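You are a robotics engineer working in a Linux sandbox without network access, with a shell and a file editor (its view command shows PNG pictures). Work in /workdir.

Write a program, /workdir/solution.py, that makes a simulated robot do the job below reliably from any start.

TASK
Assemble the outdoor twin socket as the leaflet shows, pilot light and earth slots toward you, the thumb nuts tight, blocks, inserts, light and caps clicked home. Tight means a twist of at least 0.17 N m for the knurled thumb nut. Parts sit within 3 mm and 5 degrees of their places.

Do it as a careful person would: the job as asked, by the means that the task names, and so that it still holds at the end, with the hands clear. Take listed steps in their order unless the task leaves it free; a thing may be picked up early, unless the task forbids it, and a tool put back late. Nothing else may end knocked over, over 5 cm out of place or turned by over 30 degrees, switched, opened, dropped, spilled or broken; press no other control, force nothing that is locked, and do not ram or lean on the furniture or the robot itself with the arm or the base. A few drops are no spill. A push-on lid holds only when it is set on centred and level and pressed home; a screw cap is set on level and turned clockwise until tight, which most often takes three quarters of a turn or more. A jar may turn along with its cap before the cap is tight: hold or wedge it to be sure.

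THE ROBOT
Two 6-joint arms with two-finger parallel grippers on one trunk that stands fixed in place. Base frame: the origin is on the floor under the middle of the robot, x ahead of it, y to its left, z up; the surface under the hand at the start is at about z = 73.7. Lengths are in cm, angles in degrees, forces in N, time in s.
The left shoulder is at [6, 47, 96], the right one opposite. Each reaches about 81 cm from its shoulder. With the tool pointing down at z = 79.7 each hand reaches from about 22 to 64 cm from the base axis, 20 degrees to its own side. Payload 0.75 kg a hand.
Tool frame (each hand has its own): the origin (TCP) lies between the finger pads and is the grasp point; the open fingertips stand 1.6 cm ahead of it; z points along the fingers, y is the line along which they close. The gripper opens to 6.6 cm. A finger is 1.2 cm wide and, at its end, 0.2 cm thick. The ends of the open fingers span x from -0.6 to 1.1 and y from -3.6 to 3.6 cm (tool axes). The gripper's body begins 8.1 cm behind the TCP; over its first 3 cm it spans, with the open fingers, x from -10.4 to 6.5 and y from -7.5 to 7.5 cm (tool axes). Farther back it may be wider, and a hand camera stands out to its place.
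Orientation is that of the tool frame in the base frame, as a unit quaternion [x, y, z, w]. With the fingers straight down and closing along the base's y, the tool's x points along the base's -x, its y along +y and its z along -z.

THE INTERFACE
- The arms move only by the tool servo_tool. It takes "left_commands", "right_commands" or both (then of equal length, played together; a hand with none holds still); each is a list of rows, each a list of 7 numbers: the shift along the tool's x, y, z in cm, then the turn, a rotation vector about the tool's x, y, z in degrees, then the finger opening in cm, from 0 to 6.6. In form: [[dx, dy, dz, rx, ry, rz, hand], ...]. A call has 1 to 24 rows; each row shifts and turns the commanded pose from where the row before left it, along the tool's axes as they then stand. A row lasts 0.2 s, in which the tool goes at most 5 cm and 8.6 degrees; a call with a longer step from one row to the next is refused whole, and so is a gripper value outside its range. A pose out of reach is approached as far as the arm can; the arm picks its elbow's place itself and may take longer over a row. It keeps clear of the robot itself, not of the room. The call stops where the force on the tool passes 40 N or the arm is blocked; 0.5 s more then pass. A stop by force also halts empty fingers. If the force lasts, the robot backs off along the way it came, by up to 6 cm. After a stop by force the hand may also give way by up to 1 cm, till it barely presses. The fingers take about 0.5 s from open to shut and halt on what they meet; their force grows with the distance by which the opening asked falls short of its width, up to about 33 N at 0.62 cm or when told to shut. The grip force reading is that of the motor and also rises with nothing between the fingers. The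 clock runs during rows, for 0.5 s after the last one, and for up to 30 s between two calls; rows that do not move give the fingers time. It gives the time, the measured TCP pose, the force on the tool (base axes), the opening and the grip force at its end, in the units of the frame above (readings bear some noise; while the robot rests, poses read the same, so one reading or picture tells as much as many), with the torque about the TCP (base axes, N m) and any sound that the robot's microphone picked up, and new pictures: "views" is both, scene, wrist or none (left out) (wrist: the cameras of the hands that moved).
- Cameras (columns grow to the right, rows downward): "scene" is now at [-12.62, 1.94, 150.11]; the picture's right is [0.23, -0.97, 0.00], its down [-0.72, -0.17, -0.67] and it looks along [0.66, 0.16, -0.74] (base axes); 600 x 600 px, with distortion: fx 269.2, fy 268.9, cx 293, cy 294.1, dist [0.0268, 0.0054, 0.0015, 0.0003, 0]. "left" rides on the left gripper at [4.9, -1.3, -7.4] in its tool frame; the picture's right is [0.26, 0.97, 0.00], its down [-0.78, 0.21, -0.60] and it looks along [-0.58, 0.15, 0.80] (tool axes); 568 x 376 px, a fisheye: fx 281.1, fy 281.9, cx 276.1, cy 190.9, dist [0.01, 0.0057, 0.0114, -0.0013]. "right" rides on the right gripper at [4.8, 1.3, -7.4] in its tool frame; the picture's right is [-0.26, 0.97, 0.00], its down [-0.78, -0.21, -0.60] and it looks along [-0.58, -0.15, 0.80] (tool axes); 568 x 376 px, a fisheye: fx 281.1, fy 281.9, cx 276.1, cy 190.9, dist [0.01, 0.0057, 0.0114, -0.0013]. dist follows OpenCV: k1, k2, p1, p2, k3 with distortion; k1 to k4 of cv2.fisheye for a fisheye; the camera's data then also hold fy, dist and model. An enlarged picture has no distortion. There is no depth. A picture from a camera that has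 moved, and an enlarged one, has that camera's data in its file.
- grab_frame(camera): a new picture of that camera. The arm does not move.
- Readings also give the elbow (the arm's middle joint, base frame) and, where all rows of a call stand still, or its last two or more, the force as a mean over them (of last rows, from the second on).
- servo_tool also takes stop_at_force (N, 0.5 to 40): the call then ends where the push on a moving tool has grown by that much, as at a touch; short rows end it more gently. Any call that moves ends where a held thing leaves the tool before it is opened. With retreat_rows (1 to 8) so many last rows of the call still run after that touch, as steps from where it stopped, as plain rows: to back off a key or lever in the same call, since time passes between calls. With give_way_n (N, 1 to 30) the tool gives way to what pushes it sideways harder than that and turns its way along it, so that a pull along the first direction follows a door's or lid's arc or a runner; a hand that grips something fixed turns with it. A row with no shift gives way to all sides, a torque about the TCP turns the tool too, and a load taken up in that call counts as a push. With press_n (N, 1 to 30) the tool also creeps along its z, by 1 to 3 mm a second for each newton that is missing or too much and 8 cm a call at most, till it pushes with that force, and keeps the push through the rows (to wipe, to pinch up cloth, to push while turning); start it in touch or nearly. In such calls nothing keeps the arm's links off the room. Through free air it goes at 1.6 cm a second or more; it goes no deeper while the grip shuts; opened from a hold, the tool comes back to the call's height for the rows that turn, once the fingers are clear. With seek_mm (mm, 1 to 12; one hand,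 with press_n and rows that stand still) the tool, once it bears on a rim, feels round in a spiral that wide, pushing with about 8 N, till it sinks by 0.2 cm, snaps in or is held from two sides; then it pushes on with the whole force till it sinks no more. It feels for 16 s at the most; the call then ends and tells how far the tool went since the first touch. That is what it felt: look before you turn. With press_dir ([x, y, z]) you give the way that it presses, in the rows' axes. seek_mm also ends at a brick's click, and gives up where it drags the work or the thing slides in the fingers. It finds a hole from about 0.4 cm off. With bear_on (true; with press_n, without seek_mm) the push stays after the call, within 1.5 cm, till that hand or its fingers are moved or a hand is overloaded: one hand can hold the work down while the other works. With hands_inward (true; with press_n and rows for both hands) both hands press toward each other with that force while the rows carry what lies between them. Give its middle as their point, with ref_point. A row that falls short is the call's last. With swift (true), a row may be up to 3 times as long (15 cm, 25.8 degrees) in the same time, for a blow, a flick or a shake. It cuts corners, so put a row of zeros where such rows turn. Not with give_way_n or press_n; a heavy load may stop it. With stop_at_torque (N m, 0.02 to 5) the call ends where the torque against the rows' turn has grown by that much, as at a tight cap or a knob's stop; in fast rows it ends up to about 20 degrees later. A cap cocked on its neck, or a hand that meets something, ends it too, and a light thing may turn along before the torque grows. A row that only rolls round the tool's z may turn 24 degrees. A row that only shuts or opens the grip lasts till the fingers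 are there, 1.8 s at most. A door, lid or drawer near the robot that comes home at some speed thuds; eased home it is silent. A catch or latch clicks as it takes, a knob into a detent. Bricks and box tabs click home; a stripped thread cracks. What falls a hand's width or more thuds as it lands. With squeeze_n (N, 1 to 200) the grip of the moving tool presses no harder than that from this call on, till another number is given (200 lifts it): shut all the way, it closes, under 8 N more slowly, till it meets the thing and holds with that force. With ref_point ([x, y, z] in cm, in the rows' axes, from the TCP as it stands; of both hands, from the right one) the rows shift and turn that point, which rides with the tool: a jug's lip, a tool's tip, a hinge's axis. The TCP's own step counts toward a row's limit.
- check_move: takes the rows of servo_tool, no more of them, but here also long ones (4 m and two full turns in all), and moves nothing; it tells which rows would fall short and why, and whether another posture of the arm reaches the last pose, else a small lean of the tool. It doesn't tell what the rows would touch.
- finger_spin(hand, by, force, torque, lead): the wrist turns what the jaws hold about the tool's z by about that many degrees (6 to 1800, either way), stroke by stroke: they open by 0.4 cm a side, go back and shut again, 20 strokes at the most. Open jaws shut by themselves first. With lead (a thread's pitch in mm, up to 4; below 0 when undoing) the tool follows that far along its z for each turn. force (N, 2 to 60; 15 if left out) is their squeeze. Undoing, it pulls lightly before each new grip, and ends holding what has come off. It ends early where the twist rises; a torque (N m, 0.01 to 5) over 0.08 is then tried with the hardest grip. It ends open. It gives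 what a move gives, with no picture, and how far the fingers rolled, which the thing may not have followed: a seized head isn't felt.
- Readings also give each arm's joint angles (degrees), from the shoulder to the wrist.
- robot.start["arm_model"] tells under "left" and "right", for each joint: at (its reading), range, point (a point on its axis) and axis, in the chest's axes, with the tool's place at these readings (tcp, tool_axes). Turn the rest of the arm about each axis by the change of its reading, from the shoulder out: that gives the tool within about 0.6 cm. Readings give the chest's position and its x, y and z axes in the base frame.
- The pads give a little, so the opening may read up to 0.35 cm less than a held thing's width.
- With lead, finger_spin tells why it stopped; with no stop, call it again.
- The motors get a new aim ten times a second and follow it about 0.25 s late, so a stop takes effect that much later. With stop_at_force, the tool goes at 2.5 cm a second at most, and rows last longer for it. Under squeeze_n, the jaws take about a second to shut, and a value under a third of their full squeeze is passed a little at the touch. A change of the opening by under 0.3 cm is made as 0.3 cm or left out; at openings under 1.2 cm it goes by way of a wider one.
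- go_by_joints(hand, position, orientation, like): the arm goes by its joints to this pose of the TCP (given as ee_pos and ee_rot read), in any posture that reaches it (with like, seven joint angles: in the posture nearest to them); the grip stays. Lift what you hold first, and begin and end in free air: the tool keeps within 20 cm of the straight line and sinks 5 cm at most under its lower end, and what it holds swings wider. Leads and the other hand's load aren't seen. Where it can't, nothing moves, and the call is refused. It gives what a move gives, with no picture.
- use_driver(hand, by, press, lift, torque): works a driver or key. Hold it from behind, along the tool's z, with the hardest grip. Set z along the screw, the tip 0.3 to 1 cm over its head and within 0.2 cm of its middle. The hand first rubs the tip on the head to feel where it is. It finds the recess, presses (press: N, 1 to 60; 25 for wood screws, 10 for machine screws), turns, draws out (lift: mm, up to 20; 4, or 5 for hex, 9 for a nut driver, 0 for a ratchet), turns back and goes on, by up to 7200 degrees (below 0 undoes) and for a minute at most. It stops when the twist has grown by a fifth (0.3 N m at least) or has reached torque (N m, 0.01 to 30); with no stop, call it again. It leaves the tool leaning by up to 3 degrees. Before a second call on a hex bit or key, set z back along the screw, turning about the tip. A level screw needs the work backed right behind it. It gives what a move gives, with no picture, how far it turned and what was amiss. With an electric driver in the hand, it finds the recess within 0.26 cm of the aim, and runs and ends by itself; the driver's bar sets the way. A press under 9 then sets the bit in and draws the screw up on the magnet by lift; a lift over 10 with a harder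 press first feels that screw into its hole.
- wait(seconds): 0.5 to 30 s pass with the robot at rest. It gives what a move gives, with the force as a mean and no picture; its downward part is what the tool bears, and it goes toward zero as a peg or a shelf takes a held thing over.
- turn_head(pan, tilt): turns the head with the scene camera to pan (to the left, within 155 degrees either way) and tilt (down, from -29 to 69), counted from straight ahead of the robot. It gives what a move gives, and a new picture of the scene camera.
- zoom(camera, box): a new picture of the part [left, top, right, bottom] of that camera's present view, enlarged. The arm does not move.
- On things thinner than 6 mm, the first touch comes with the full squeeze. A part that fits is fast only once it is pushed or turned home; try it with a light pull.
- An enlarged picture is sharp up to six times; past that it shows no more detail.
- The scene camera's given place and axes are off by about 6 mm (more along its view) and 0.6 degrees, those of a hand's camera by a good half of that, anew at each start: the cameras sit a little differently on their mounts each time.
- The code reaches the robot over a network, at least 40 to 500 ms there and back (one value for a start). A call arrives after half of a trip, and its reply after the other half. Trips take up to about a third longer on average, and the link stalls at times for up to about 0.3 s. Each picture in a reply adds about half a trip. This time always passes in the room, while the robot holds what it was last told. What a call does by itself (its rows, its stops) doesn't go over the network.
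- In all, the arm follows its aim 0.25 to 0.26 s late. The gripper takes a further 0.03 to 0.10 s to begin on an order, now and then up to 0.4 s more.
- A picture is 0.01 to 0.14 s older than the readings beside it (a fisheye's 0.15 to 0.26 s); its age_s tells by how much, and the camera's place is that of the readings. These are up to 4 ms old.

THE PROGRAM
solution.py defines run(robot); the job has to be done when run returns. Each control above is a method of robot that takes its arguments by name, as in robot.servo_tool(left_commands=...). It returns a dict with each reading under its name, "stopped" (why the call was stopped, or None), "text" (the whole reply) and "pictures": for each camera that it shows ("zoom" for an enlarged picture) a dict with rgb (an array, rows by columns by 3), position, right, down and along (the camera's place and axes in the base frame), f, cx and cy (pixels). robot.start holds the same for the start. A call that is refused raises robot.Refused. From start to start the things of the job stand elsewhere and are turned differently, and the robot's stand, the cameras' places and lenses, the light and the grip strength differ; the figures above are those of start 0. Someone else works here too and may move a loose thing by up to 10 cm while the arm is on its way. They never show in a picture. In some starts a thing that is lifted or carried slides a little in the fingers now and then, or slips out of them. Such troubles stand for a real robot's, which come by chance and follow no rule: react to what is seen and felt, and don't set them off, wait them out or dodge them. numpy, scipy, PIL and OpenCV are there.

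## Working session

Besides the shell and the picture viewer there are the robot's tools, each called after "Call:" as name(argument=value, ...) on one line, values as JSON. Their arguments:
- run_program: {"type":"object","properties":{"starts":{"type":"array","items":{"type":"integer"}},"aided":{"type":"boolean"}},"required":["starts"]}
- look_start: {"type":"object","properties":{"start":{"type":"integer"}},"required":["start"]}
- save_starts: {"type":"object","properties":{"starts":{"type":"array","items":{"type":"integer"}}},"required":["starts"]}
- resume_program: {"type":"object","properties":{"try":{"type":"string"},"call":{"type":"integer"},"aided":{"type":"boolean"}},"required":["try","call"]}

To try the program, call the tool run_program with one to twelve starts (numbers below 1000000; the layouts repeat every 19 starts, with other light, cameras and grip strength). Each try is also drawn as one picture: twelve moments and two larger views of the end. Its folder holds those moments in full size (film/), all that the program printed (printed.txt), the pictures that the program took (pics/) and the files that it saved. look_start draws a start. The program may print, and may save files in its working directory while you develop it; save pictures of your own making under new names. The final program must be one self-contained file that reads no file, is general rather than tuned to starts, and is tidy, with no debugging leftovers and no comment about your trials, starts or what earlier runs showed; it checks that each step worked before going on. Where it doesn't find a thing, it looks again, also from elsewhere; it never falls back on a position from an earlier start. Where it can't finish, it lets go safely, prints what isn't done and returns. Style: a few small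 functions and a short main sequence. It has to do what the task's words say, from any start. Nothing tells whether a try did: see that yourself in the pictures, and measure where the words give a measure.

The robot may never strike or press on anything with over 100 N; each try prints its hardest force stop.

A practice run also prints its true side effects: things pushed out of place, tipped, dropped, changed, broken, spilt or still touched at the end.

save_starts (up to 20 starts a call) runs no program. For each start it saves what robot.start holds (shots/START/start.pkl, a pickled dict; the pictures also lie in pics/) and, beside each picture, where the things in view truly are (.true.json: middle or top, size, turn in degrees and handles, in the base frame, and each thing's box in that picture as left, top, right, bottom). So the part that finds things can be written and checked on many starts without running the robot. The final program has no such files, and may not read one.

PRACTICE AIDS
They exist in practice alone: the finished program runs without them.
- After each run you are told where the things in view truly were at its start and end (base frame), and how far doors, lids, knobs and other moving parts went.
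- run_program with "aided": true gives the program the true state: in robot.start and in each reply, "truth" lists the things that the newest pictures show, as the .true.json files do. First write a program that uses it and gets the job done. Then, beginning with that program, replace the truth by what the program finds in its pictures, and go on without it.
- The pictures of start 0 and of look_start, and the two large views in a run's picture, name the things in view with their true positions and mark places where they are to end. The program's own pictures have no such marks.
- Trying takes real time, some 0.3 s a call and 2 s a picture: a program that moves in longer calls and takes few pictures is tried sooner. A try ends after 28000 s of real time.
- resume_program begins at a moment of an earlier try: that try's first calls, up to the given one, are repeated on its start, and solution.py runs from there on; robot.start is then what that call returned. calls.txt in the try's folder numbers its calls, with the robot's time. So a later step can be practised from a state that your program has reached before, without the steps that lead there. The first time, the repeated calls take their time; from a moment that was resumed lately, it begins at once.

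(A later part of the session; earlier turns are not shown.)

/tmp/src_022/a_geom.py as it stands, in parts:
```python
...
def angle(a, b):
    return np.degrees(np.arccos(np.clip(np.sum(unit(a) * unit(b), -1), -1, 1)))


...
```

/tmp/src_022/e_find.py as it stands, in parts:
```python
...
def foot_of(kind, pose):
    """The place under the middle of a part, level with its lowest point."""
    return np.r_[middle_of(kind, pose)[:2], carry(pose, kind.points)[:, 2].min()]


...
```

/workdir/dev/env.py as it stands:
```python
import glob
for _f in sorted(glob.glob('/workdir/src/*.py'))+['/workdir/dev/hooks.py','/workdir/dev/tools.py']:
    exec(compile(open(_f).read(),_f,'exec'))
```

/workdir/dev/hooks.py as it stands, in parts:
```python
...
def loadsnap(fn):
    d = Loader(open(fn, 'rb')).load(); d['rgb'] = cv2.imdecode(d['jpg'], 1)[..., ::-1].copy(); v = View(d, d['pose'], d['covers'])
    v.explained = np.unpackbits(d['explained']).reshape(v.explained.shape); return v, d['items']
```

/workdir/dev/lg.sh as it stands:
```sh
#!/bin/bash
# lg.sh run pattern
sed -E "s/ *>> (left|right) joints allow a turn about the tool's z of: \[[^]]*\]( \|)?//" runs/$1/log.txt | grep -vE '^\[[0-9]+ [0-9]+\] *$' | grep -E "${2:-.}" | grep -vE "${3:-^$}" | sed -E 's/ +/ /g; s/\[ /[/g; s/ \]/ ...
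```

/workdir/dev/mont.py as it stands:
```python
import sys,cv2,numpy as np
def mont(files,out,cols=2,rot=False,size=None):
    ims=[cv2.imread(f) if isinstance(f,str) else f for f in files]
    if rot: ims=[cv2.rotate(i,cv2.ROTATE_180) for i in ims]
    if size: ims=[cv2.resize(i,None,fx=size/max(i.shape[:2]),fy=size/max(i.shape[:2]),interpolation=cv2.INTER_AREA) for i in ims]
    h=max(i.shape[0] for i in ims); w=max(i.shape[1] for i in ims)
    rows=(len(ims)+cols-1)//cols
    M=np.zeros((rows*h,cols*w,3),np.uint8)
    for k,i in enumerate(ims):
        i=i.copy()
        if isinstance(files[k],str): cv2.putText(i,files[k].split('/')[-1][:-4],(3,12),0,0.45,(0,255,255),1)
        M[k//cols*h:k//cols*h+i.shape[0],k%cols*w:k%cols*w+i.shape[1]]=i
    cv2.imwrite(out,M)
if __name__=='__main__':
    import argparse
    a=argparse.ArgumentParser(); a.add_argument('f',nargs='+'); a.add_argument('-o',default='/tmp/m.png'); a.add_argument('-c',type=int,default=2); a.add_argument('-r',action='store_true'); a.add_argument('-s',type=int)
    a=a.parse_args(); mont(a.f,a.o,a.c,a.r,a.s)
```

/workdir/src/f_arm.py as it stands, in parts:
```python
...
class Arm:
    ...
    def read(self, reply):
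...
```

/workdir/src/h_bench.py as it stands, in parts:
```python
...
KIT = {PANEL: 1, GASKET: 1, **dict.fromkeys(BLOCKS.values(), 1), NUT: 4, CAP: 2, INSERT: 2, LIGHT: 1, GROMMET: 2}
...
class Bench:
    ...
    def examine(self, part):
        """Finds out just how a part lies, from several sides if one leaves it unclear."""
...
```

Call:
run_program(starts=[20,41,24,25,70,61], aided=true)

```text
start 20: the program ran to its end; ended at 2378 s after 1126 calls; force stops 0; side effects: none; picture: runs/023_start20/film.png
truly, at the start (base frame, cm): orange gasket middle [34.5, 28.6, 75.8], turned -85.0 degrees; blue socket panel middle [49.4, 29.9, 76.5], turned -85.0 degrees; grey cable grommet middle [47.9, -32.5, 74.9], turned 129.0 degrees; grey cable grommet middle [41.6, -7.0, 75.8], turned -140.0 degrees; red terminal block middle [34.3, -11.9, 75.1], turned 35.0 degrees; blue terminal block middle [30.9, -25.5, 75.1], turned -74.0 degrees; green terminal block middle [30.8, -16.9, 75.1], turned -134.0 degrees; knurled thumb nut middle [31.8, 11.7, 75.0], turned -11.0 degrees; knurled thumb nut middle [52.1, -20.6, 75.0], turned 87.0 degrees; knurled thumb nut middle [49.1, -25.6, 75.0], turned -21.0 degrees; knurled thumb nut middle [42.3, -27.9, 75.0], turned 132.0 degrees; cream socket insert middle [57.4, -2.1, 76.0], turned -152.0 degrees; grey weather cap middle [62.6, -28.7, 75.2], turned -13.0 degrees; cream socket insert middle [61.2, -16.8, 76.0], turned -108.0 degrees; grey weather cap middle [33.1, 2.8, 75.6], turned -37.0 degrees; red pilot light middle [42.4, -20.6, 75.1], turned -157.0 degrees
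truly, at the end (base frame, cm): orange gasket middle [46.7, 5.6, 80.4], turned -85.0 degrees; blue socket panel middle [46.7, 5.6, 81.6], turned -85.0 degrees; grey cable grommet middle [47.4, -2.7, 78.5], turned -85.0 degrees; grey cable grommet middle [46.0, 13.9, 78.5], turned 95.0 degrees; red terminal block middle [46.3, 10.0, 75.9], turned 95.0 degrees; blue terminal block middle [46.7, 5.6, 75.9], turned -85.0 degrees; green terminal block middle [47.1, 1.2, 75.9], turned 96.0 degrees; knurled thumb nut middle [42.0, 12.8, 82.1], turned 131.0 degrees; knurled thumb nut middle [51.4, -1.6, 82.1], turned 97.0 degrees; knurled thumb nut middle [50.1, 13.5, 82.1], turned -110.0 degrees; knurled thumb nut middle [43.3, -2.3, 82.1], turned 162.0 degrees; cream socket insert middle [47.0, 2.6, 81.9], turned -85.0 degrees; grey weather cap middle [46.5, 8.6, 82.7], turned 106.0 degrees; grey weather cap middle [47.0, 2.6, 82.7], turned -22.0 degrees; red pilot light middle [43.1, 5.3, 81.6], turned 154.0 degrees

start 41: the program ran to its end; ended at 2151 s after 1096 calls; force stops 0; side effects: none; picture: runs/023_start41/film.png
truly, at the start (base frame, cm): orange gasket middle [41.8, 28.9, 75.9], turned -97.0 degrees; blue socket panel middle [56.7, 27.1, 76.6], turned -97.0 degrees; grey cable grommet middle [36.3, -7.8, 76.0], turned 116.0 degrees; grey cable grommet middle [59.4, 3.8, 76.0], turned -125.0 degrees; red terminal block middle [30.0, -23.5, 75.2], turned 37.0 degrees; blue terminal block middle [29.1, -14.6, 75.2], turned -65.0 degrees; green terminal block middle [33.4, -11.3, 75.6], turned -97.0 degrees; knurled thumb nut middle [51.5, -11.1, 75.1], turned -124.0 degrees; knurled thumb nut middle [35.7, -1.8, 75.1],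 turned 135.0 degrees; knurled thumb nut middle [45.7, -21.9, 75.1], turned -97.0 degrees; knurled thumb nut middle [40.1, -27.5, 75.1], turned 152.0 degrees; cream socket insert middle [44.2, -34.6, 75.3], turned -23.0 degrees; grey weather cap middle [58.7, -6.2, 75.7], turned -111.0 degrees; cream socket insert middle [56.8, -26.9, 76.1], turned 41.0 degrees; grey weather cap middle [37.5, 6.6, 75.7], turned 22.0 degrees; red pilot light middle [36.9, -19.8, 75.2], turned -116.0 degrees
truly, at the end (base frame, cm): orange gasket middle [48.9, 3.9, 80.5], turned -97.0 degrees; blue socket panel middle [48.9, 3.9, 81.7], turned -97.0 degrees; grey cable grommet middle [47.9, -4.4, 78.7], turned -97.0 degrees; grey cable grommet middle [49.8, 12.2, 78.7], turned -97.0 degrees; red terminal block middle [49.4, 8.2, 76.0], turned -97.0 degrees; blue terminal block middle [48.9, 3.9, 76.0], turned -97.0 degrees; green terminal block middle [48.3, -0.5, 76.0], turned -97.0 degrees; knurled thumb nut middle [52.0, -4.2, 82.2], turned -85.0 degrees; knurled thumb nut middle [45.7, 11.9, 82.2], turned 52.0 degrees; knurled thumb nut middle [53.9, 10.9, 82.2], turned -131.0 degrees; knurled thumb nut middle [43.9, -3.2, 82.2], turned -94.0 degrees; cream socket insert middle [49.2, 6.9, 82.0], turned -96.0 degrees; grey weather cap middle [49.2, 6.9, 82.8], turned -112.0 degrees; grey weather cap middle [48.5, 0.9, 82.8], turned -113.0 degrees; red pilot light middle [45.3, 4.3, 81.7], turned 59.0 degrees; white face plate middle [46.8, -66.9, 75.2], turned -97.0 degrees

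start 24: the program ran to its end; ended at 1996 s after 1129 calls; force stops 0; side effects: none; picture: runs/023_start24/film.png
truly, at the start (base frame, cm): orange gasket middle [38.5, 27.7, 75.6], turned -91.0 degrees; blue socket panel middle [53.5, 27.4, 76.3], turned -91.0 degrees; grey cable grommet middle [33.6, -34.4, 73.7], turned 129.0 degrees; grey cable grommet middle [63.0, -32.1, 75.1], turned 108.0 degrees; red terminal block middle [34.0, -15.0, 74.9], turned 140.0 degrees; blue terminal block middle [29.3, -29.9, 74.9], turned -110.0 degrees; green terminal block middle [30.4, -20.4, 74.9], turned -149.0 degrees; knurled thumb nut middle [48.2, -33.6, 74.2], turned -179.0 degrees; knurled thumb nut middle [50.7, -13.0, 74.8], turned -78.0 degrees; knurled thumb nut middle [48.0, -26.8, 74.8], turned -149.0 degrees; knurled thumb nut middle [41.9, -22.6, 74.8], turned -172.0 degrees; cream socket insert middle [57.3, 4.4, 75.8], turned 71.0 degrees; grey weather cap middle [55.1, -28.2, 75.4], turned 122.0 degrees; cream socket insert middle [33.7, 3.6, 75.8], turned -71.0 degrees; grey weather cap middle [34.9, -7.5, 75.4], turned -112.0 degrees; red pilot light middle [44.0, -28.0, 74.9], turned 41.0 degrees
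truly, at the end (base frame, cm): orange gasket middle [48.1, 3.6, 80.2], turned -91.0 degrees; blue socket panel middle [48.0, 3.6, 81.4], turned -91.0 degrees; grey cable grommet middle [47.9, -4.8, 78.4], turned -91.0 degrees; red terminal block middle [48.2, 8.0, 75.8], turned 89.0 degrees; blue terminal block middle [48.1, 3.6, 75.8], turned 89.0 degrees; green terminal block middle [48.0, -0.8, 75.8], turned -91.0 degrees; knurled thumb nut middle [43.9, -3.9, 81.9], turned -143.0 degrees; knurled thumb nut middle [44.2, 11.3, 81.9], turned 74.0 degrees; knurled thumb nut middle [52.4, 11.1, 81.9], turned 60.0 degrees; knurled thumb nut middle [52.1, -4.1, 81.9], turned -1.0 degrees; cream socket insert middle [48.1, 6.6, 81.8], turned -91.0 degrees; grey weather cap middle [48.1, 6.6, 82.5], turned -104.0 degrees; cream socket insert middle [48.0, 0.6, 81.8], turned -91.0 degrees; grey weather cap middle [48.0, 0.6, 82.5], turned 38.0 degrees; red pilot light middle [44.4, 3.7, 81.4], turned -137.0 degrees; white face plate middle [53.4, -67.1, 74.9], turned -91.0 degrees

start 25: the program ran to its end; ended at 1719 s after 957 calls; force stops 0; side effects: none; picture: runs/023_start25/film.png
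truly, at the start (base frame, cm): orange gasket middle [38.9, 22.7, 77.3], turned -91.0 degrees; blue socket panel middle [53.9, 22.4, 78.0], turned -91.0 degrees; grey cable grommet middle [42.5, -22.8, 77.3], turned 99.0 degrees; grey cable grommet middle [60.1, -3.1, 77.3], turned -87.0 degrees; red terminal block middle [34.8, -26.5, 76.6], turned 163.0 degrees; blue terminal block middle [31.0, -34.0, 76.6], turned 27.0 degrees; green terminal block middle [31.9, -18.5, 76.6], turned -125.0 degrees; knurled thumb nut middle [60.8, -26.5, 76.5], turned 80.0 degrees; knurled thumb nut middle [32.0, -11.1, 76.5], turned 77.0 degrees; knurled thumb nut middle [46.8, -24.9, 76.5], turned -101.0 degrees; knurled thumb nut middle [45.7, -32.7, 76.5], turned 56.0 degrees; cream socket insert middle [49.6, -41.2, 76.5], turned 8.0 degrees; grey weather cap middle [40.8, -16.6, 77.1], turned 82.0 degrees; cream socket insert middle [54.7, -23.5, 77.5], turned -116.0 degrees; grey weather cap middle [35.1, -4.3, 77.1], turned -150.0 degrees; red pilot light middle [44.0, -28.5, 76.6], turned -19.0 degrees
truly, at the end (base frame, cm): orange gasket middle [48.5, -1.6, 81.9], turned 89.0 degrees; blue socket panel middle [48.5, -1.6, 83.1], turned -91.0 degrees; grey cable grommet middle [48.4, -9.9, 80.0], turned 89.0 degrees; grey cable grommet middle [48.7, 6.8, 80.0], turned -91.0 degrees; red terminal block middle [48.6, 2.9, 77.4], turned 89.0 degrees; blue terminal block middle [48.5, -1.5, 77.4], turned 89.0 degrees; green terminal block middle [48.4, -5.9, 77.4], turned -91.0 degrees; knurled thumb nut middle [52.8, 6.0, 83.6], turned -69.0 degrees; knurled thumb nut middle [44.6, 6.2, 83.6], turned 171.0 degrees; knurled thumb nut middle [52.5, -9.2, 83.6],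 turned -74.0 degrees; knurled thumb nut middle [44.3, -9.0, 83.6], turned -165.0 degrees; cream socket insert middle [48.6, 1.4, 83.4], turned -91.0 degrees; grey weather cap middle [48.6, 1.4, 84.2], turned -8.0 degrees; grey weather cap middle [48.4, -4.6, 84.2], turned 15.0 degrees; red pilot light middle [44.9, -1.5, 83.1], turned 119.0 degrees; white face plate middle [53.4, -72.1, 76.6], turned -91.0 degrees

start 70: the program ran to its end; ended at 640 s after 335 calls; force stops 0; side effects: none; picture: runs/023_start70/film.png
truly, at the start (base frame, cm): orange gasket middle [38.0, 24.6, 76.3], turned -86.0 degrees; blue socket panel middle [53.0, 25.6, 77.1], turned -86.0 degrees; grey cable grommet middle [49.4, -14.9, 76.4], turned 155.0 degrees; grey cable grommet middle [43.7, -12.9, 76.4], turned 111.0 degrees; red terminal block middle [35.4, -23.5, 75.7], turned -63.0 degrees; blue terminal block middle [37.6, -33.3, 75.7], turned 117.0 degrees; green terminal block middle [37.1, -19.2, 75.7], turned -108.0 degrees; knurled thumb nut middle [52.7, -41.3, 74.5], turned 121.0 degrees; knurled thumb nut middle [60.5, 5.0, 75.5], turned -80.0 degrees; knurled thumb nut middle [46.9, -33.6, 75.5], turned 123.0 degrees; knurled thumb nut middle [51.7, -27.9, 75.5], turned -89.0 degrees; cream socket insert middle [62.6, -1.1, 76.6], turned -40.0 degrees; grey weather cap middle [62.8, -28.1, 76.1], turned -86.0 degrees; cream socket insert middle [62.8, -15.4, 76.6], turned -101.0 degrees; grey weather cap middle [37.8, -4.4, 76.1], turned 48.0 degrees; red pilot light middle [44.2, -25.7, 75.7], turned 172.0 degrees
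truly, at the end (base frame, cm): orange gasket middle [38.0, 24.6, 76.3], turned -86.0 degrees; blue socket panel middle [53.0, 25.6, 77.1], turned -86.0 degrees; grey cable grommet middle [49.4, -14.8, 76.4], turned 155.0 degrees; grey cable grommet middle [43.7, -12.9, 76.4], turned 111.0 degrees; red terminal block middle [36.5, -12.7, 78.2], turned 124.0 degrees; blue terminal block middle [49.6, 1.3, 76.5], turned 93.0 degrees; green terminal block middle [37.1, -19.2, 75.7], turned -108.0 degrees; knurled thumb nut middle [52.7, -41.3, 74.5], turned 121.0 degrees; knurled thumb nut middle [54.7, 13.6, 75.5], turned -126.0 degrees; knurled thumb nut middle [46.9, -33.6, 75.5], turned 123.0 degrees; knurled thumb nut middle [51.7, -27.9, 75.5], turned -89.0 degrees; cream socket insert middle [54.8, -18.0, 76.6], turned 34.0 degrees; grey weather cap middle [62.9, -28.1, 76.1], turned -86.0 degrees; cream socket insert middle [62.8, -15.3, 76.6], turned -101.0 degrees; grey weather cap middle [35.4, -13.6, 76.1], turned 49.0 degrees; red pilot light middle [44.2, -25.8, 75.6], turned -97.0 degrees
Giving up: it is not where it was.

start 61: the program ran to its end; ended at 1716 s after 847 calls; force stops 0; side effects: none; picture: runs/023_start61/film.png
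truly, at the start (base frame, cm): orange gasket middle [36.3, 29.0, 75.7], turned -85.0 degrees; blue socket panel middle [51.3, 30.3, 76.5], turned -85.0 degrees; grey cable grommet middle [57.3, 2.9, 75.8], turned 141.0 degrees; grey cable grommet middle [44.7, -5.9, 75.8], turned 6.0 degrees; red terminal block middle [37.0, -28.8, 75.1], turned -128.0 degrees; blue terminal block middle [32.9, -22.8, 75.1], turned -149.0 degrees; green terminal block middle [32.6, -13.8, 75.1], turned 122.0 degrees; knurled thumb nut middle [62.1, -12.6, 74.9], turned -8.0 degrees; knurled thumb nut middle [62.9, -4.6, 74.9], turned -141.0 degrees; knurled thumb nut middle [45.0, -26.9, 74.9], turned -26.0 degrees; knurled thumb nut middle [49.8, -28.5, 74.9], turned 161.0 degrees; cream socket insert middle [61.0, 16.6, 76.0], turned -80.0 degrees; grey weather cap middle [63.1, -19.5, 75.6], turned 135.0 degrees; cream socket insert middle [52.3, -35.2, 75.0], turned 141.0 degrees; grey weather cap middle [32.9, -2.7, 75.6], turned 173.0 degrees; red pilot light middle [46.4, -17.4, 75.1], turned -36.0 degrees
truly, at the end (base frame, cm): orange gasket middle [48.4, 6.0, 80.3], turned -85.0 degrees; blue socket panel middle [48.4, 6.0, 81.6], turned -85.0 degrees; grey cable grommet middle [47.7, 14.3, 78.5], turned -85.0 degrees; grey cable grommet middle [49.2, -2.3, 78.5], turned -85.0 degrees; red terminal block middle [48.1, 10.4, 75.9], turned 95.0 degrees; blue terminal block middle [48.5, 6.0, 75.9], turned -84.0 degrees; green terminal block middle [48.9, 1.6, 75.9], turned -85.0 degrees; knurled thumb nut middle [53.3, -1.2, 82.0], turned 44.0 degrees; knurled thumb nut middle [43.7, 13.2, 82.0], turned 37.0 degrees; knurled thumb nut middle [51.9, 13.9, 82.0],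 turned 162.0 degrees; knurled thumb nut middle [49.8, -28.4, 74.9], turned 161.0 degrees; cream socket insert middle [61.0, 16.6, 76.0], turned -80.0 degrees; grey weather cap middle [63.1, -19.5, 75.6], turned 135.0 degrees; cream socket insert middle [52.3, -35.2, 75.0], turned 141.0 degrees; grey weather cap middle [33.0, -2.7, 75.6], turned 173.0 degrees; red pilot light middle [46.6, -16.8, 75.1], turned 53.0 degrees
Giving up: no grasp takes it to its place.
```

```bash
cd /workdir; for s in 20 41 24 25 70 61; do echo "== $s"; dev/lg.sh 023_start$s 'SETBACK|STEP|Traceback|SHOVED|make room' | sed -E 's/\] STEP ([0-9]+) True/]S\1/' | tr '\n' ' ' | sed 's/SETBACK/\n  SB/g' | cut -c1-420; echo; done
```

```text
== 20
[154 322]S0 [209 436]S1 [311 627] 
  SB it does not go in  [351 703]S2 [404 811]S3 [434 871]S4 [461 927]S5 [484 967]S6 [556 1145]S7 [711 1487]S8 [740 1546] 
  SB the hand does not get there  [766 1615] SHOVED 0.66 0.79 [-0.18 0.04 -0.07 0.89 1.36 0.26] [818 1758]S9 [843 1808] SHOVED 0.68 0.79 [0. 0.26 0.11 1.82 -0.33 0.17] [930 2002]S10 [958 2049]S11 [985 2100]S12 [993 2119] 
  SB it is not in the fingers  [1066 2246]S13 [1095 2305]S14 [1123 2366]S15 

== 41
[131 296] 
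  SB it is not where it was  [203 413]S0 [258 512]S1 [294 580]S2 [321 624]S3 [349 673]S4 [375 721]S5 [400 759]S6 [469 926]S7 [617 1217]S8 [664 1297] 
  SB it is not in its seat  [799 1555]S9 [871 1733]S10 [920 1822]S11 [977 1933]S12 [1030 2021]S13 [1061 2082]S14 [1093 2141]S15 

== 24
[77 160] 
  SB the hand does not get there [172 309]S0 [251 428]S1 [305 520]S2 [311 536] 
  SB no grasp takes it to its place  [318 546] 
  SB no grasp takes it to its place  [322 553] 
  SB no grasp takes it to its place  [374 634]S3 [424 713]S4 [454 761]S5 [479 797]S6 [588 1010]S7 [725 1288]S8 [868 1536]S9 [916 1612] SHOVED 0.67 0.78 [0.11 0.13 0.17 1.24 -1.92 -0.01] [965 1732]S10 [990 1766]S11 [1039 1842]S12 [1068 1890]S13 [1096 1934]S14 [1126 1987]S15 

== 25
[130 235]S0 [185 316]S1 [232 386]S2 [278 459]S3 [320 523]S4 [346 569]S5 [370 603]S6 [456 795]S7 [579 1022]S8 [737 1336]S9 [811 1494]S10 [837 1531]S11 [867 1576]S12 [898 1624]S13 [925 1665]S14 [954 1710]S15 

== 70
[158 328]S0 [177 363] 
  SB the hand does not get there  [202 405] 
  SB the hand does not get there  [217 432] 
  SB the hand does not get there  [231 458] 
  SB it is not where it was  [237 470] 
  SB no grasp takes it to its place  [259 506] 
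  SB the hand does not get there  [282 545] 
  SB it is not where it was  [293 565] 
  SB it is not where it was  [314 601] 
  SB the hand does not get there  [331 630] 
  SB it is not where it was  [333 633] STEP 1 False 

== 61
[140 294]S0 [194 393]S1 [267 511]S2 [295 549]S3 [325 608]S4 [351 655]S5 [376 692]S6 [481 935]S7 [683 1281]S8 [687 1287] 
  SB no grasp takes it to its place  [795 1525]S9 [800 1538] 
  SB no grasp takes it to its place  [805 1557] 
  SB no grasp takes it to its place  [810 1576] 
  SB no grasp takes it to its place  [815 1594] 
  SB no grasp takes it to its place  [820 1613] 
  SB no grasp takes it to its place  [825 1630] 
  SB no grasp takes it to its place  [830 1648] 
  SB no grasp takes it to its place  [835 1666] 
  SB no grasp takes it to its place  [840 1685] 
  SB no grasp takes it to its place  [844 1702] 
  SB no grasp takes it to its place  [846 1710] STEP 10 False 
```

```bash
cd /workdir && dev/lg.sh 023_start70 . 'settle|push |peck|#[0-9]+_(box|fingers)' | awk -F'[][ ]' '$2>=190' | head -70; echo; dev/lg.sh 023_start61 . 'settle|push |peck|#[0-9]+_(box|fingers)' | tail -32
```

```text
[191 383] #052_examine red block tilt 89 [0.25 0.64 0.22 0.51 0.22 0.51]
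[194 389] #053_examine red block tilt 90 [0.34 0.35 0.33 0.44 0.3 0.4]
[197 396] #054_examine red block tilt 91 [0.44 0.39 0.44 0.51 0.38 0.4]
[197 396] plan right cost 26.6 take 4.7 w 1.60 tilt 32 skew [-0. 0. 0.] [43. 65. 43. 11. 106. 2.]
[201 403] #055_pick 0.53 146 [0.3 -0.16 0.2 -0.22 -1.5 -1.23]
[202 405] SETBACK the hand does not get there 
[206 411] #056_examine red block tilt 90 [0.22 0.52 0.2 0.46 0.2 0.53]
[208 416] #057_examine red block tilt 178 [0.43 0.71 0.42 0.5 0.39 0.45]
[211 421] #058_examine red block tilt 178 [0.49 0.35 0.45 0.33 0.42 0.37]
[211 421] plan right cost 32.5 take 4.3 w 2.60 tilt 33 skew [0. -0. 0.] [45. 65. 43. 5. 107. 7.]
[215 429] #059_pick 0.68 80 [-0.32 0.23 0.33 0.05 0.02 -0.7]
[217 432] SETBACK the hand does not get there 
[221 439] #060_examine red block tilt 90 [0.38 0.75 0.36 0.75 0.3 0.58]
[224 444] #061_examine red block tilt 90 [0.43 0.33 0.41 0.37 0.29 0.57]
[227 452] #062_examine red block tilt 90 [0.53 0.32 0.51 0.44 0.37 0.36]
[227 452] plan right cost 27.4 take 5.5 w 1.60 tilt 30 skew [-0. -0. -0.] [47. 66. 41. 2. 107. 7.]
[231 458] #063_pick 0.33 147 [-0.04 0. -0.04 0.01 0.14 0.3]
[231 458] SETBACK it is not where it was 
[235 466] #064_examine red block tilt 90 [0.39 0.77 0.36 0.76 0.3 0.57]
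[237 470] #065_examine red block tilt 90 [0.46 0.32 0.38 0.71 0.38 0.38]
[237 470] SETBACK no grasp takes it to its place 
[241 477] #066_examine red block tilt 177 [0.21 0.6 0.21 0.51 0.18 0.51]
[243 481] #067_examine red block tilt 177 [0.33 0.55 0.3 0.42 0.3 0.45]
[246 486] #068_examine red block tilt 89 [0.65 0.8 0.5 0.72 0.39 0.38]
[246 486] plan right cost 18.5 take 0.2 w 2.60 tilt 9 skew [0. -0. -0.] [48. 43. 76. -1. 73. 7.]
[250 494] #069_pick 0.73 264 [-0.07 -0. -0.17 0.19 -0.1 0.16]
[253 499] gripped 2.48 of 2.60 force 33.00 off [-0.03 0. -0.11 0. -0.01 0.]
[255 500] #070_held 0.75 [-0.02 0.01 -0.06 -0.45 0.08 -0.18] n 242 w 2.48 
[255 500] place 162 2 18.23 [-13.4 -14.04 0.8 -90.73 52.38 90.73] [44. 38. 92. 9. 53. 89.]
[258 505] #071_held 0.74 [0.03 0.02 -0.06 -0.66 -0.24 -0.29] n 241 w 2.48 
[259 506] SETBACK the hand does not get there 
[263 512] #072_held 0.75 [-0. 0.01 0. -0.11 0.16 -0.22] n 243 w 2.48 
[271 523] found red block [-12.38 -12.07 1.29] tilt 179 score 0.30
[271 523] #073_peer [-13.89 -12.4 3.44]
[273 526] #074_examine red block tilt 89 [0.27 0.6 0.27 0.65 0.23 0.49]
[275 531] #075_examine red block tilt 177 [0.33 0.37 0.32 0.3 0.31 0.35]
[278 538] #076_examine red block tilt 144 [0.47 0.56 0.41 0.47 0.39 0.31]
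[278 538] plan right cost 22.0 take 3.0 w 2.60 tilt 45 skew [0. 0. -0.] [66. 54. 72. -43. 83. -29.]
[282 545] #077_pick 0.20 218 [-0.05 0.02 -0.02 1.26 0.76 2.14]
[282 545] SETBACK it is not where it was 
[287 552] #078_examine red block tilt 179 [0.18 0.51 0.16 0.56 0.16 0.39]
[290 558] #079_examine red block tilt 7 [0.4 0.65 0.35 0.56 0.31 0.74]
[290 558] plan right cost 11.1 take 0.5 w 1.60 tilt 1 skew [0. -0. 0.] [47. 37. 90. -1. 56. -81.]
[293 565] #080_pick 0.43 284 [0.12 1.67 0.21 0.35 -0.27 -0.44]
[293 565] SETBACK it is not where it was 
[297 570] #081_examine red block tilt 179 [0.17 0.48 0.14 0.47 0.12 0.41]
[299 575] #082_examine red block tilt 179 [0.25 0.45 0.22 0.43 0.22 0.43]
[301 579] #083_examine red block tilt 89 [0.6 0.83 0.33 0.4 0.23 0.24]
[301 579] plan right cost 19.6 take 1.2 w 2.60 tilt 20 skew [0. -0. 0.] [52. 27. 110. -18. 27. -153.]
[305 589] #084_pick 0.85 156 [-0.08 0.08 0.03 0.05 0.01 -0.14]
[308 593] gripped 2.52 of 2.60 force 33.30 off [0.13 0. -0.03 0. 0.1 -0.]
[310 595] #085_held 0.87 [0.03 0. -0.05 0.07 -0.66 0.24] n 124 w 2.52 
[310 595] place 162 2 18.41 [-13.4 -14.04 0.8 -90.73 52.38 90.73] [58. 45. 82. -25. 67. -58.]
[313 599] #086_held 0.82 [-0. 0. -0.02 0.17 -0.76 -0.11] n 127 w 2.52 
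[314 601] SETBACK the hand does not get there 
[318 608] #087_held 0.77 [0.02 0. 0.01 -0.74 0.84 -0.41] n 151 w 2.52 
[326 620] found red block [-12.87 -13.01 1.79] tilt 74 score 0.33
[326 620] #088_peer [-13.95 -13.14 3.38]
[328 623] #089_examine red block tilt 73 [0.16 0.58 0.08 0.36 0.05 0.34]
[328 623] plan right cost 17.1 take 2.4 w 1.60 tilt 25 skew [-0. 0. 0.] [46. 60. 49. 3. 100. 9.]
[331 630] #090_pick 0.39 236 [-0.25 0.08 -0.79 0.51 0.69 -0.78]
[331 630] SETBACK it is not where it was 
[333 633] STEP 1 False

[778 1497] stroke False False [0.07 -0.01 0.02 0.22 -0.13 45.76] [3.6 -3.3 0.4] [0. -0.14 0.09] 2.04
[781 1504] #232_inspect nut 0.75 103 0.39 [0.01 0.02 0.02 1.22 0.91 0.]
[781 1504] truth T [4.15 -7.59 0.8] 44.0 0 [-4.05 7.58 0.8] 37.0 0 [4.08 7.67 0.8] -141.0 0 P [48.5, 6.0, 81.6] -85.0 0
[783 1508] >> stopped in row 5 (left hand): the torque grew by the amount asked; the commanded pose is now the measured one
[783 1508] stroke True False [0.13 0.17 -0.21 0.1 0.18 -51.18] [1.5 -1. 1.1] [0.03 0.22 -0.23] 2.04
[786 1512] #234_inspect nut 0.75 103 0.39 [-0.01 0.01 0.01 1.07 1.5 -0.]
[786 1512] truth T [4.25 -7.6 0.8] 44.0 0 [-4.05 7.58 0.8] 37.0 0 [4.18 7.56 0.8] 179.0 0 P [48.4, 6.0, 81.6] -85.0 0
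[793 1522] wring [0.27 0.19 0.35 0.15 0.35] 2.04
[793 1522] stroke False True [0.08 0.05 -0.09 -0.07 0.2 -73.83] [-0.5 0.7 -0.3] [0.04 -0.02 0.35] 2.04
[795 1525] STEP 9 True
[795 1525] CHECKPOINT 10 nut cpu 195
[800 1538] #235_examine nut tilt 2 [0.26 0.83 0.11 0.35 0.11 0.43]
[800 1538] SETBACK no grasp takes it to its place 
[805 1557] #236_examine nut tilt 1 [0.29 0.9 0.12 0.45 0.07 0.42]
[805 1557] SETBACK no grasp takes it to its place 
[810 1576] #237_examine nut tilt 2 [0.27 0.85 0.12 0.45 0.08 0.46]
[810 1576] SETBACK no grasp takes it to its place 
[815 1594] #238_examine nut tilt 2 [0.27 0.86 0.14 0.47 0.05 0.27]
[815 1594] SETBACK no grasp takes it to its place 
[820 1613] #239_examine nut tilt 1 [0.29 0.9 0.11 0.43 0.09 0.47]
[820 1613] SETBACK no grasp takes it to its place 
[825 1630] #240_examine nut tilt 2 [0.29 0.89 0.15 0.61 0.1 0.43]
[825 1630] SETBACK no grasp takes it to its place 
[830 1648] #241_examine nut tilt 2 [0.28 0.88 0.11 0.44 0.08 0.48]
[830 1648] SETBACK no grasp takes it to its place 
[835 1666] #242_examine nut tilt 2 [0.28 0.89 0.11 0.44 0.11 0.47]
[835 1666] SETBACK no grasp takes it to its place 
[840 1685] #243_examine nut tilt 1 [0.29 0.9 0.12 0.44 0.07 0.45]
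[840 1685] SETBACK no grasp takes it to its place 
[844 1702] #244_examine nut tilt 2 [0.28 0.89 0.11 0.43 0.06 0.43]
[844 1702] SETBACK no grasp takes it to its place 
[846 1710] STEP 10 False
```

```bash
cd /workdir
dev/lg.sh 023_start70 'found|jig|calib'; dev/lg.sh 023_start70 . 'push |peck' | awk -F'[][ ]' '$2>=158 && $2<=203'; python dev/mont.py runs/023_start70/snaps/0{48,49,50,51,52,53,54,55}_*.jpg -c 4 -s 420
```

```text
[9 9] jig [51.08 1.14 75.19 0.06 -0.41 3.86] 0.83 leaflet [21.2 -13. -1. 0. 0. 6.]
[18 9] found panel [5.1 24.07 2.19] tilt 0 score 0.52
[18 9] found gasket [-9.98 24.04 1.43] tilt 0 score 0.57
[18 9] found red block [-15.91 -23.82 0.81] tilt 90 score 0.40
[18 9] found blue block [-14.31 -33.79 0.8] tilt 89 score 0.29
[18 9] found green block [-13.91 -19.65 0.81] tilt 90 score 0.48
[18 9] found nut [0.25 -42.82 -0.36] tilt 0 score 0.50
[18 9] found nut [0.13 -29.37 0.66] tilt 0 score 0.48
[18 9] found nut [-5.08 -34.67 0.65] tilt 0 score 0.45
[18 9] found nut [11.11 2.99 0.65] tilt 0 score 0.43
[18 9] found cap [-12.17 -4.92 1.28] tilt 0 score 0.48
[18 9] found cap [11.31 -30.31 1.26] tilt 0 score 0.48
[18 9] found insert [12.02 -17.54 1.72] tilt 0 score 0.53
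[18 9] found insert [12.83 -3.32 1.71] tilt 0 score 0.51
[18 9] found light [-7.19 -26.62 0.77] tilt 90 score 0.35
[18 9] found grommet [-6.88 -13.83 1.54] tilt 0 score 0.43
[18 9] found grommet [-1.28 -16.13 1.55] tilt 179 score 0.29
[38 83] calibrated left [50.24 1.41 74.77 0.01 0.07 4.16] [-0.37 0.38 -0.4 1.15 -1.71 -3.17] [0.21 -0.04 -0.09 0.26 -0.13 -0.3]
[59 128] calibrated right [50.84 1.61 74.88 0.03 -0.01 3.85] [-0.77 0.26 -0.65 2.49 -2.83 2.74] [0.08 -0.61 -0.32 0.33 0.32 -0.17]
[189 380] found red block [-12.27 -12.12 1.06] tilt 179 score 0.35
[271 523] found red block [-12.38 -12.07 1.29] tilt 179 score 0.30
[326 620] found red block [-12.87 -13.01 1.79] tilt 74 score 0.33
[158 328] #044_box 0.77 196 [-0.02 -0.02 0.02 -0.05 0.07 0.04]
[158 328] #045_inspect blue block 0.88 237 0.51 [-0.03 -0.03 -0.11 -0.44 0.26 -0.14]
[158 328] STEP 0 True
[158 328] CHECKPOINT 1 red block cpu 88
[164 344] #046_examine red block tilt 90 [0.46 0.74 0.23 0.54 0.11 0.39]
[164 344] plan right cost 19.8 take 0.2 w 2.60 tilt 8 skew [-0. 0. 0.] [38. 32. 104. -1. 56. 6.]
[167 349] #047_pick 0.74 266 [0.05 -0.07 -0.03 0.12 -0.55 0.23]
[167 349] settle [-0.04 -0.2 1.86] [-0.25 -2.88 0.56 0.06 1.74 -0.62]
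[168 350] settle [-0. -0.03 -0.04] [0.04 0.12 -0.12 -0.15 0.16 -0.02]
[168 350] settle [-0.01 -0.02 1.56] [0.05 -1.96 -0.28 -0.19 2.4 0.07]
[169 352] settle [0.08 0.04 0.03] [-0.09 0.17 -0.39 0.14 0.38 0.47]
[170 353] gripped 2.48 of 2.60 force 32.80 off [-0.08 0. -0.04 -0. 0.18 0.]
[172 355] #048_held 0.73 [0.03 0. -0. -0.21 0.86 -0.54] n 242 w 2.48 
[172 355] place 162 2 19.55 [-13.4 -14.04 0.8 -90.73 52.38 90.73] [44. 38. 92. 8. 53. 90.]
[176 361] #049_held 0.73 [0.02 0.02 -0.06 -0.62 -0.43 -0.36] n 241 w 2.48 
[176 361] settle [0.03 0.03 1.97] [0.34 -2.57 0.19 -1.17 1.64 0.96]
[177 363] settle [0.38 0.34 1.95] [-0.09 -2.15 -0.41 0.12 1.33 0.66]
[177 363] SETBACK the hand does not get there 
[181 368] #050_held 0.75 [-0.01 -0. 0.02 0.02 0.25 -0.14] n 242 w 2.48 
[181 368] settle [0.23 0.53 1.96] [0.18 -1.76 -1.02 0.23 1.89 -0.33]
[182 370] settle [0.31 0.54 1.9] [0.11 -1.88 -0.71 0.25 1.31 -0.33]
[189 380] found red block [-12.27 -12.12 1.06] tilt 179 score 0.35
[189 380] #051_peer [-13.7 -12.47 3.41]
[191 383] #052_examine red block tilt 89 [0.25 0.64 0.22 0.51 0.22 0.51]
[194 389] #053_examine red block tilt 90 [0.34 0.35 0.33 0.44 0.3 0.4]
[197 396] #054_examine red block tilt 91 [0.44 0.39 0.44 0.51 0.38 0.4]
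[197 396] plan right cost 26.6 take 4.7 w 1.60 tilt 32 skew [-0. 0. 0.] [43. 65. 43. 11. 106. 2.]
[201 403] #055_pick 0.53 146 [0.3 -0.16 0.2 -0.22 -1.5 -1.23]
[201 403] settle [0.06 -0.69 1.89] [-0.58 -2.21 0.98 -0.09 2. -2.15]
[202 405] settle [0.64 -0.13 1.52] [-0.53 -1.36 -0.65 -0.1 0.99 -0.05]
[202 405] SETBACK the hand does not get there 
```

View /tmp/m.png

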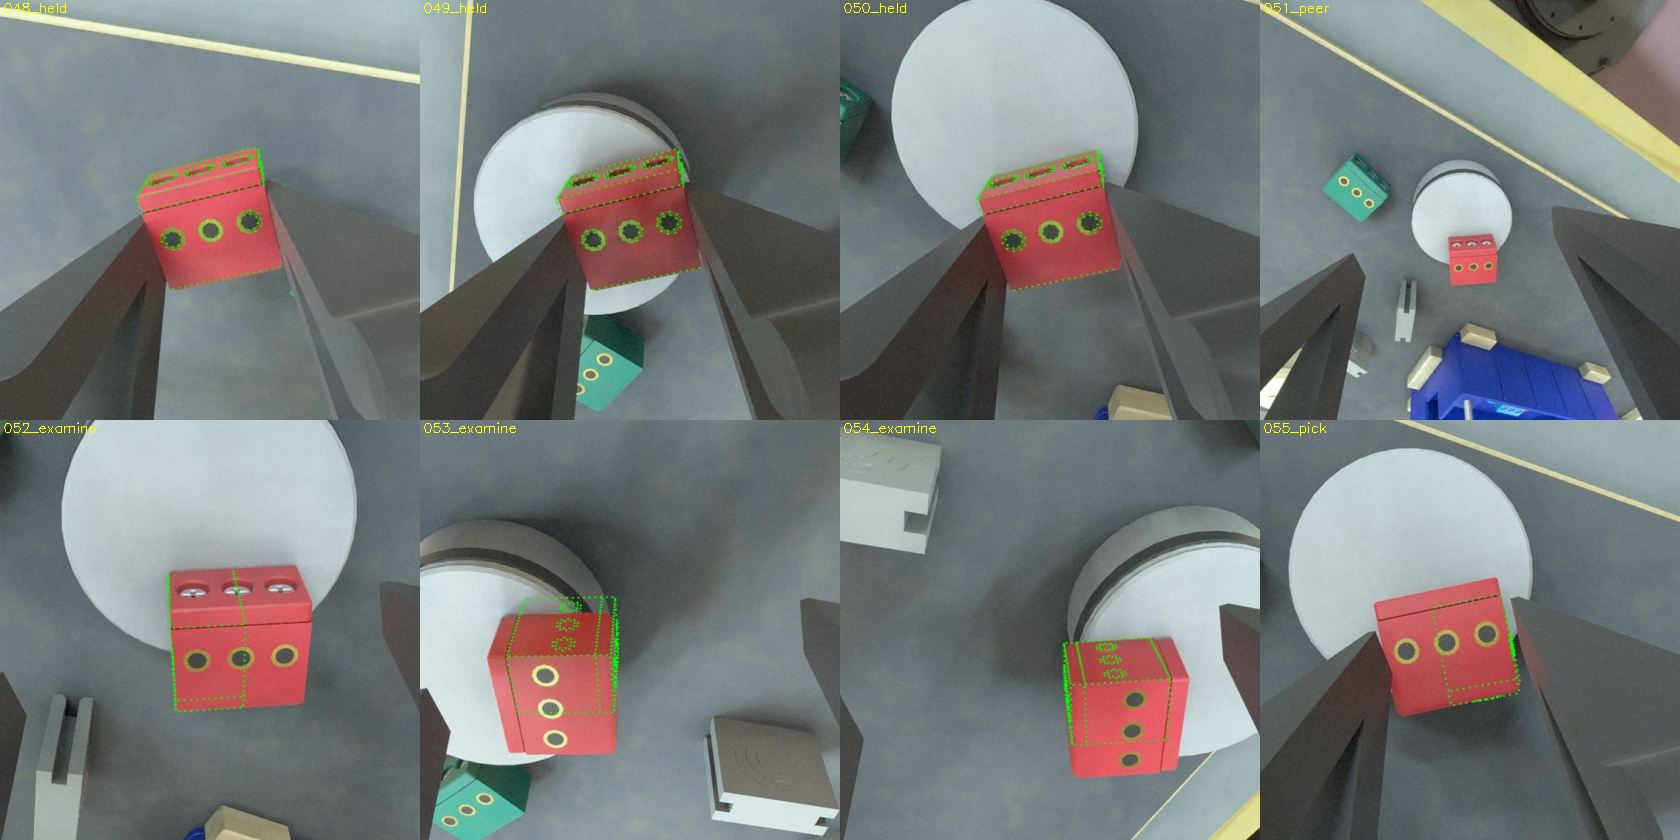

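```bash
cd /workdir && cat > /tmp/t.py <<'EOF'
exec(open('/workdir/dev/env.py').read())
for fn in sorted(glob.glob('runs/023_start61/snaps/*examine.pkl'))[-13:-6]+sorted(glob.glob('runs/023_start24/snaps/*examine.pkl'))[8:18]:
    v,it=loadsnap(fn); k=next(k for k in KIT if k.shape is it[0][0]); print(fn[9:],k.name,foot_of(k,it[0][1]),angle(it[0][1][:3,2],Z).round())
EOF
python /tmp/t.py; dev/lg.sh 023_start61 'examine|SETBACK|plan|calib' | awk -F'[][ ]' '$2>=680 && $2<=700 || $2<62'; dev/lg.sh 023_start24 . 'push |peck|#[0-9]+_(box|fingers)' | awk -F'[][ ]' '$2>=305 && $2<=340 || $2>=38 && $2<=95'
```

```text
start61/snaps/203_examine.pkl nut [ -6.445 -32.088  -1.032] 2.0
start61/snaps/204_examine.pkl nut [ -6.716 -32.08   -0.583] 2.0
start61/snaps/208_examine.pkl nut [-10.086 -11.152  -0.362] 2.0
start61/snaps/235_examine.pkl nut [ -1.941 -34.056  -0.93 ] 2.0
start61/snaps/236_examine.pkl nut [ -1.825 -34.15   -1.024] 2.0
start61/snaps/237_examine.pkl nut [ -1.823 -34.128  -1.005] 2.0
start61/snaps/238_examine.pkl nut [ -1.757 -34.082  -1.013] 2.0
start24/snaps/066_examine.pkl green block [-17.138 -24.35   -0.021] 90.0
start24/snaps/070_examine.pkl green block [-14.004   7.059  -0.036] 0.0
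start24/snaps/079_examine.pkl grommet [ 15.72  -35.119  -0.745] 105.0
start24/snaps/080_examine.pkl grommet [ 15.65  -35.046  -0.819] 107.0
start24/snaps/081_examine.pkl grommet [ 15.753 -35.243  -0.992] 107.0
start24/snaps/082_examine.pkl grommet [ 15.805 -35.32   -1.045] 107.0
start24/snaps/083_examine.pkl grommet [ 15.976 -35.396  -0.899] 9.0
start24/snaps/084_examine.pkl grommet [ 15.73  -35.242  -0.95 ] 17.0
start24/snaps/088_examine.pkl grommet [-11.612   6.803  -0.034] 0.0
start24/snaps/097_examine.pkl grommet [-13.693 -38.256  -1.041] 90.0
[38 83] calibrated left [48.45 6.61 74.44 0.04 -0.02 6.1] [0.41 0.01 -0.24 0.97 2.06 -0.01] [0.02 0.16 -0.37 -0.01 -0.09 0.19]
[59 127] calibrated right [47.23 6.79 74.32 0.03 0.1 5.97] [-0.31 -0.3 0.37 3.47 1.13 1.72] [-0.15 0.38 0.02 -0.38 -0.16 -0.21]
[687 1287] #203_examine nut tilt 1 [0.26 0.85 0.12 0.45 0.07 0.42]
[687 1287] SETBACK no grasp takes it to its place 
[692 1306] #204_examine nut tilt 2 [0.26 0.66 0.17 0.64 0.11 0.48]
[692 1306] plan right cost 17.4 take 3.8 w 2.20 tilt 2 skew [0. -0. -0.] [28. 35. 98. -2. 47. 90.]
[57 118] calibrated right [48.11 3.31 74.28 0.01 0. -1.42] [0.02 -0.2 0.24 -0.48 0.02 -0.01] [0.32 -0.18 -0.5 -0.13 0.21 -0.54]
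[60 124] found insert [9.18 1.07 1.66] tilt 0 score 0.43
[60 124] #025_peer (11, -5, 0)
[60 124] threatened [('insert', array([9.18, 1.07, 1.66]), np.float64(5.3))]
[66 143] #026_examine insert tilt 0 [0.46 0.91 0.26 0.62 0.26 0.62]
[66 143] plan left cost 8.1 take 5.4 w 4.60 tilt 24 skew [6. -0. -3.] [-39. 60. 48. -1. 46. -24.]
[70 152] #027_pick 0.84 236 [0.08 0.01 -0.04 0.33 -0.17 0.28]
[70 152] settle [0.18 0.19 2.03] [0.17 -1.74 -0.54 0.13 2.16 0.66]
[71 154] settle [0.1 -0.06 0.05] [-0.02 0.24 -0.55 0.13 0.26 -0.04]
[71 154] settle [0.16 0.12 1.64] [0.16 -1.45 -0.36 -0.04 1.73 0.31]
[72 155] settle [0.04 -0.08 0.21] [-0.03 -0.12 -0.12 -0.04 0.05 0.01]
[73 156] settle [-0.13 0.07 -0.23] [-0.02 0.2 -0.09 -0.04 0.37 0.01]
[74 157] settle [0.01 0.01 -0.26] [-0.02 0.25 0.03 0.16 -0.28 -0.39]
[75 158] settle [-0.2 0.19 -0.36] [-0.02 0.19 0.1 0.14 0.46 -0.39]
[76 159] settle [0.24 -0.27 0.45] [-0.01 0.09 -0.89 -0.16 0.17 0.11]
[77 160] SETBACK the hand does not get there
[79 163] threatened [('insert', array([9.17, 1.01, 1.59]), np.float64(6.8))]
[83 171] #028_examine insert tilt 0 [0.46 0.9 0.27 0.62 0.26 0.63]
[83 171] plan left cost 9.5 take 6.8 w 4.60 tilt 24 skew [6. -0. -3.] [-39. 60. 48. -1. 46. -25.]
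[87 180] #029_pick 0.84 235 [-0.03 -0.03 0.02 0.28 -0.14 -0.1]
[87 180] settle [0.07 0.15 2.18] [0.05 -1.97 -0.4 0.24 2.34 -0.04]
[88 182] settle [-0.02 -0.07 -0.06] [-0.14 0.23 -0.38 0.35 0.26 -0.14]
[88 182] settle [0.04 0.11 1.53] [0.04 -1.45 -0.18 0.17 1.74 0.21]
[89 183] settle [-0.01 -0.06 -0.09] [0.04 -0.01 0.25 -0.33 -0.46 0.21]
[90 185] gripped 4.53 of 4.60 force 33.30 off [0.03 -0. 0.08 0. -0.1 -0.]
[92 187] #030_held 0.83 [-0.37 0.03 -0.32 -5.34 -0.63 2.45] n 243 w 4.53 SLID
[92 187] place 61 96 2.71 [8. 12. 0. -0. -0. -165.] [-36. 48. 73. 18. 41. -67.]
[305 520] #078_inspect green block 0.73 238 0.40 [0.02 -0.01 -0.09 0.15 -0.3 -0.17]
[305 520] STEP 2 True
[305 520] CHECKPOINT 3 grommet cpu 93
[311 536] #079_examine grommet tilt 104 [0.22 0.49 0.02 0.23 0. 0.21]
[311 536] SETBACK no grasp takes it to its place 
[315 542] #080_examine grommet tilt 106 [0.24 0.56 0.23 0.63 0.05 0.29]
[318 546] #081_examine grommet tilt 107 [0.44 0.48 0.36 0.5 0.12 0.44]
[318 546] SETBACK no grasp takes it to its place 
[322 553] #082_examine grommet tilt 107 [0.22 0.55 0.16 0.5 0.11 0.39]
[322 553] SETBACK no grasp takes it to its place 
[326 559] #083_examine grommet tilt 8 [0.25 0.84 0.21 0.55 0.14 0.53]
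[328 563] #084_examine grommet tilt 17 [0.63 0.86 0.44 0.52 0.41 0.77]
[328 563] plan right cost 11.2 take 1.0 w 1.10 tilt 12 skew [-0. 0. -0.] [12. 55. 58. 9. 57. -9.]
[331 569] #085_pick 0.89 234 [0.04 0.08 -0.01 0.26 -0.29 0.05]
[331 569] settle [-0.1 -0.31 1.75] [-0.27 -1.76 -0.12 -0.17 2.13 0.]
[332 570] settle [-0.24 0.16 -0.06] [0.23 -0.21 0.5 -0.07 -0.07 0.]
[332 570] settle [-0.19 -0. 1.53] [0.05 -1.69 0.19 -0.2 1.73 0.12]
[333 572] settle [-0.14 -0.02 0.12] [0. -0.22 0.17 -0.01 0.32 -0.08]
[334 573] gripped 1.00 of 1.10 force 32.20 off [0.11 0. -0.14 -0. 0.27 -0.]
[336 574] #086_held 0.82 [0. -0.01 -0.01 1.16 0.4 -0.63] n 150 w 1.00 
[336 574] place 79 2 10.15 [-12. 7. 0. 0. 0. 150.] [62. 56. 59. -1. 38. 5.]
[340 582] #087_held 0.89 [0. -0. -0.01 -0.34 -0.03 0.25] n 150 w 1.00 
[340 582] settle [0.28 -0.26 1.01] [-0.11 -1.17 0.22 -0.97 1.09 0.17]
```

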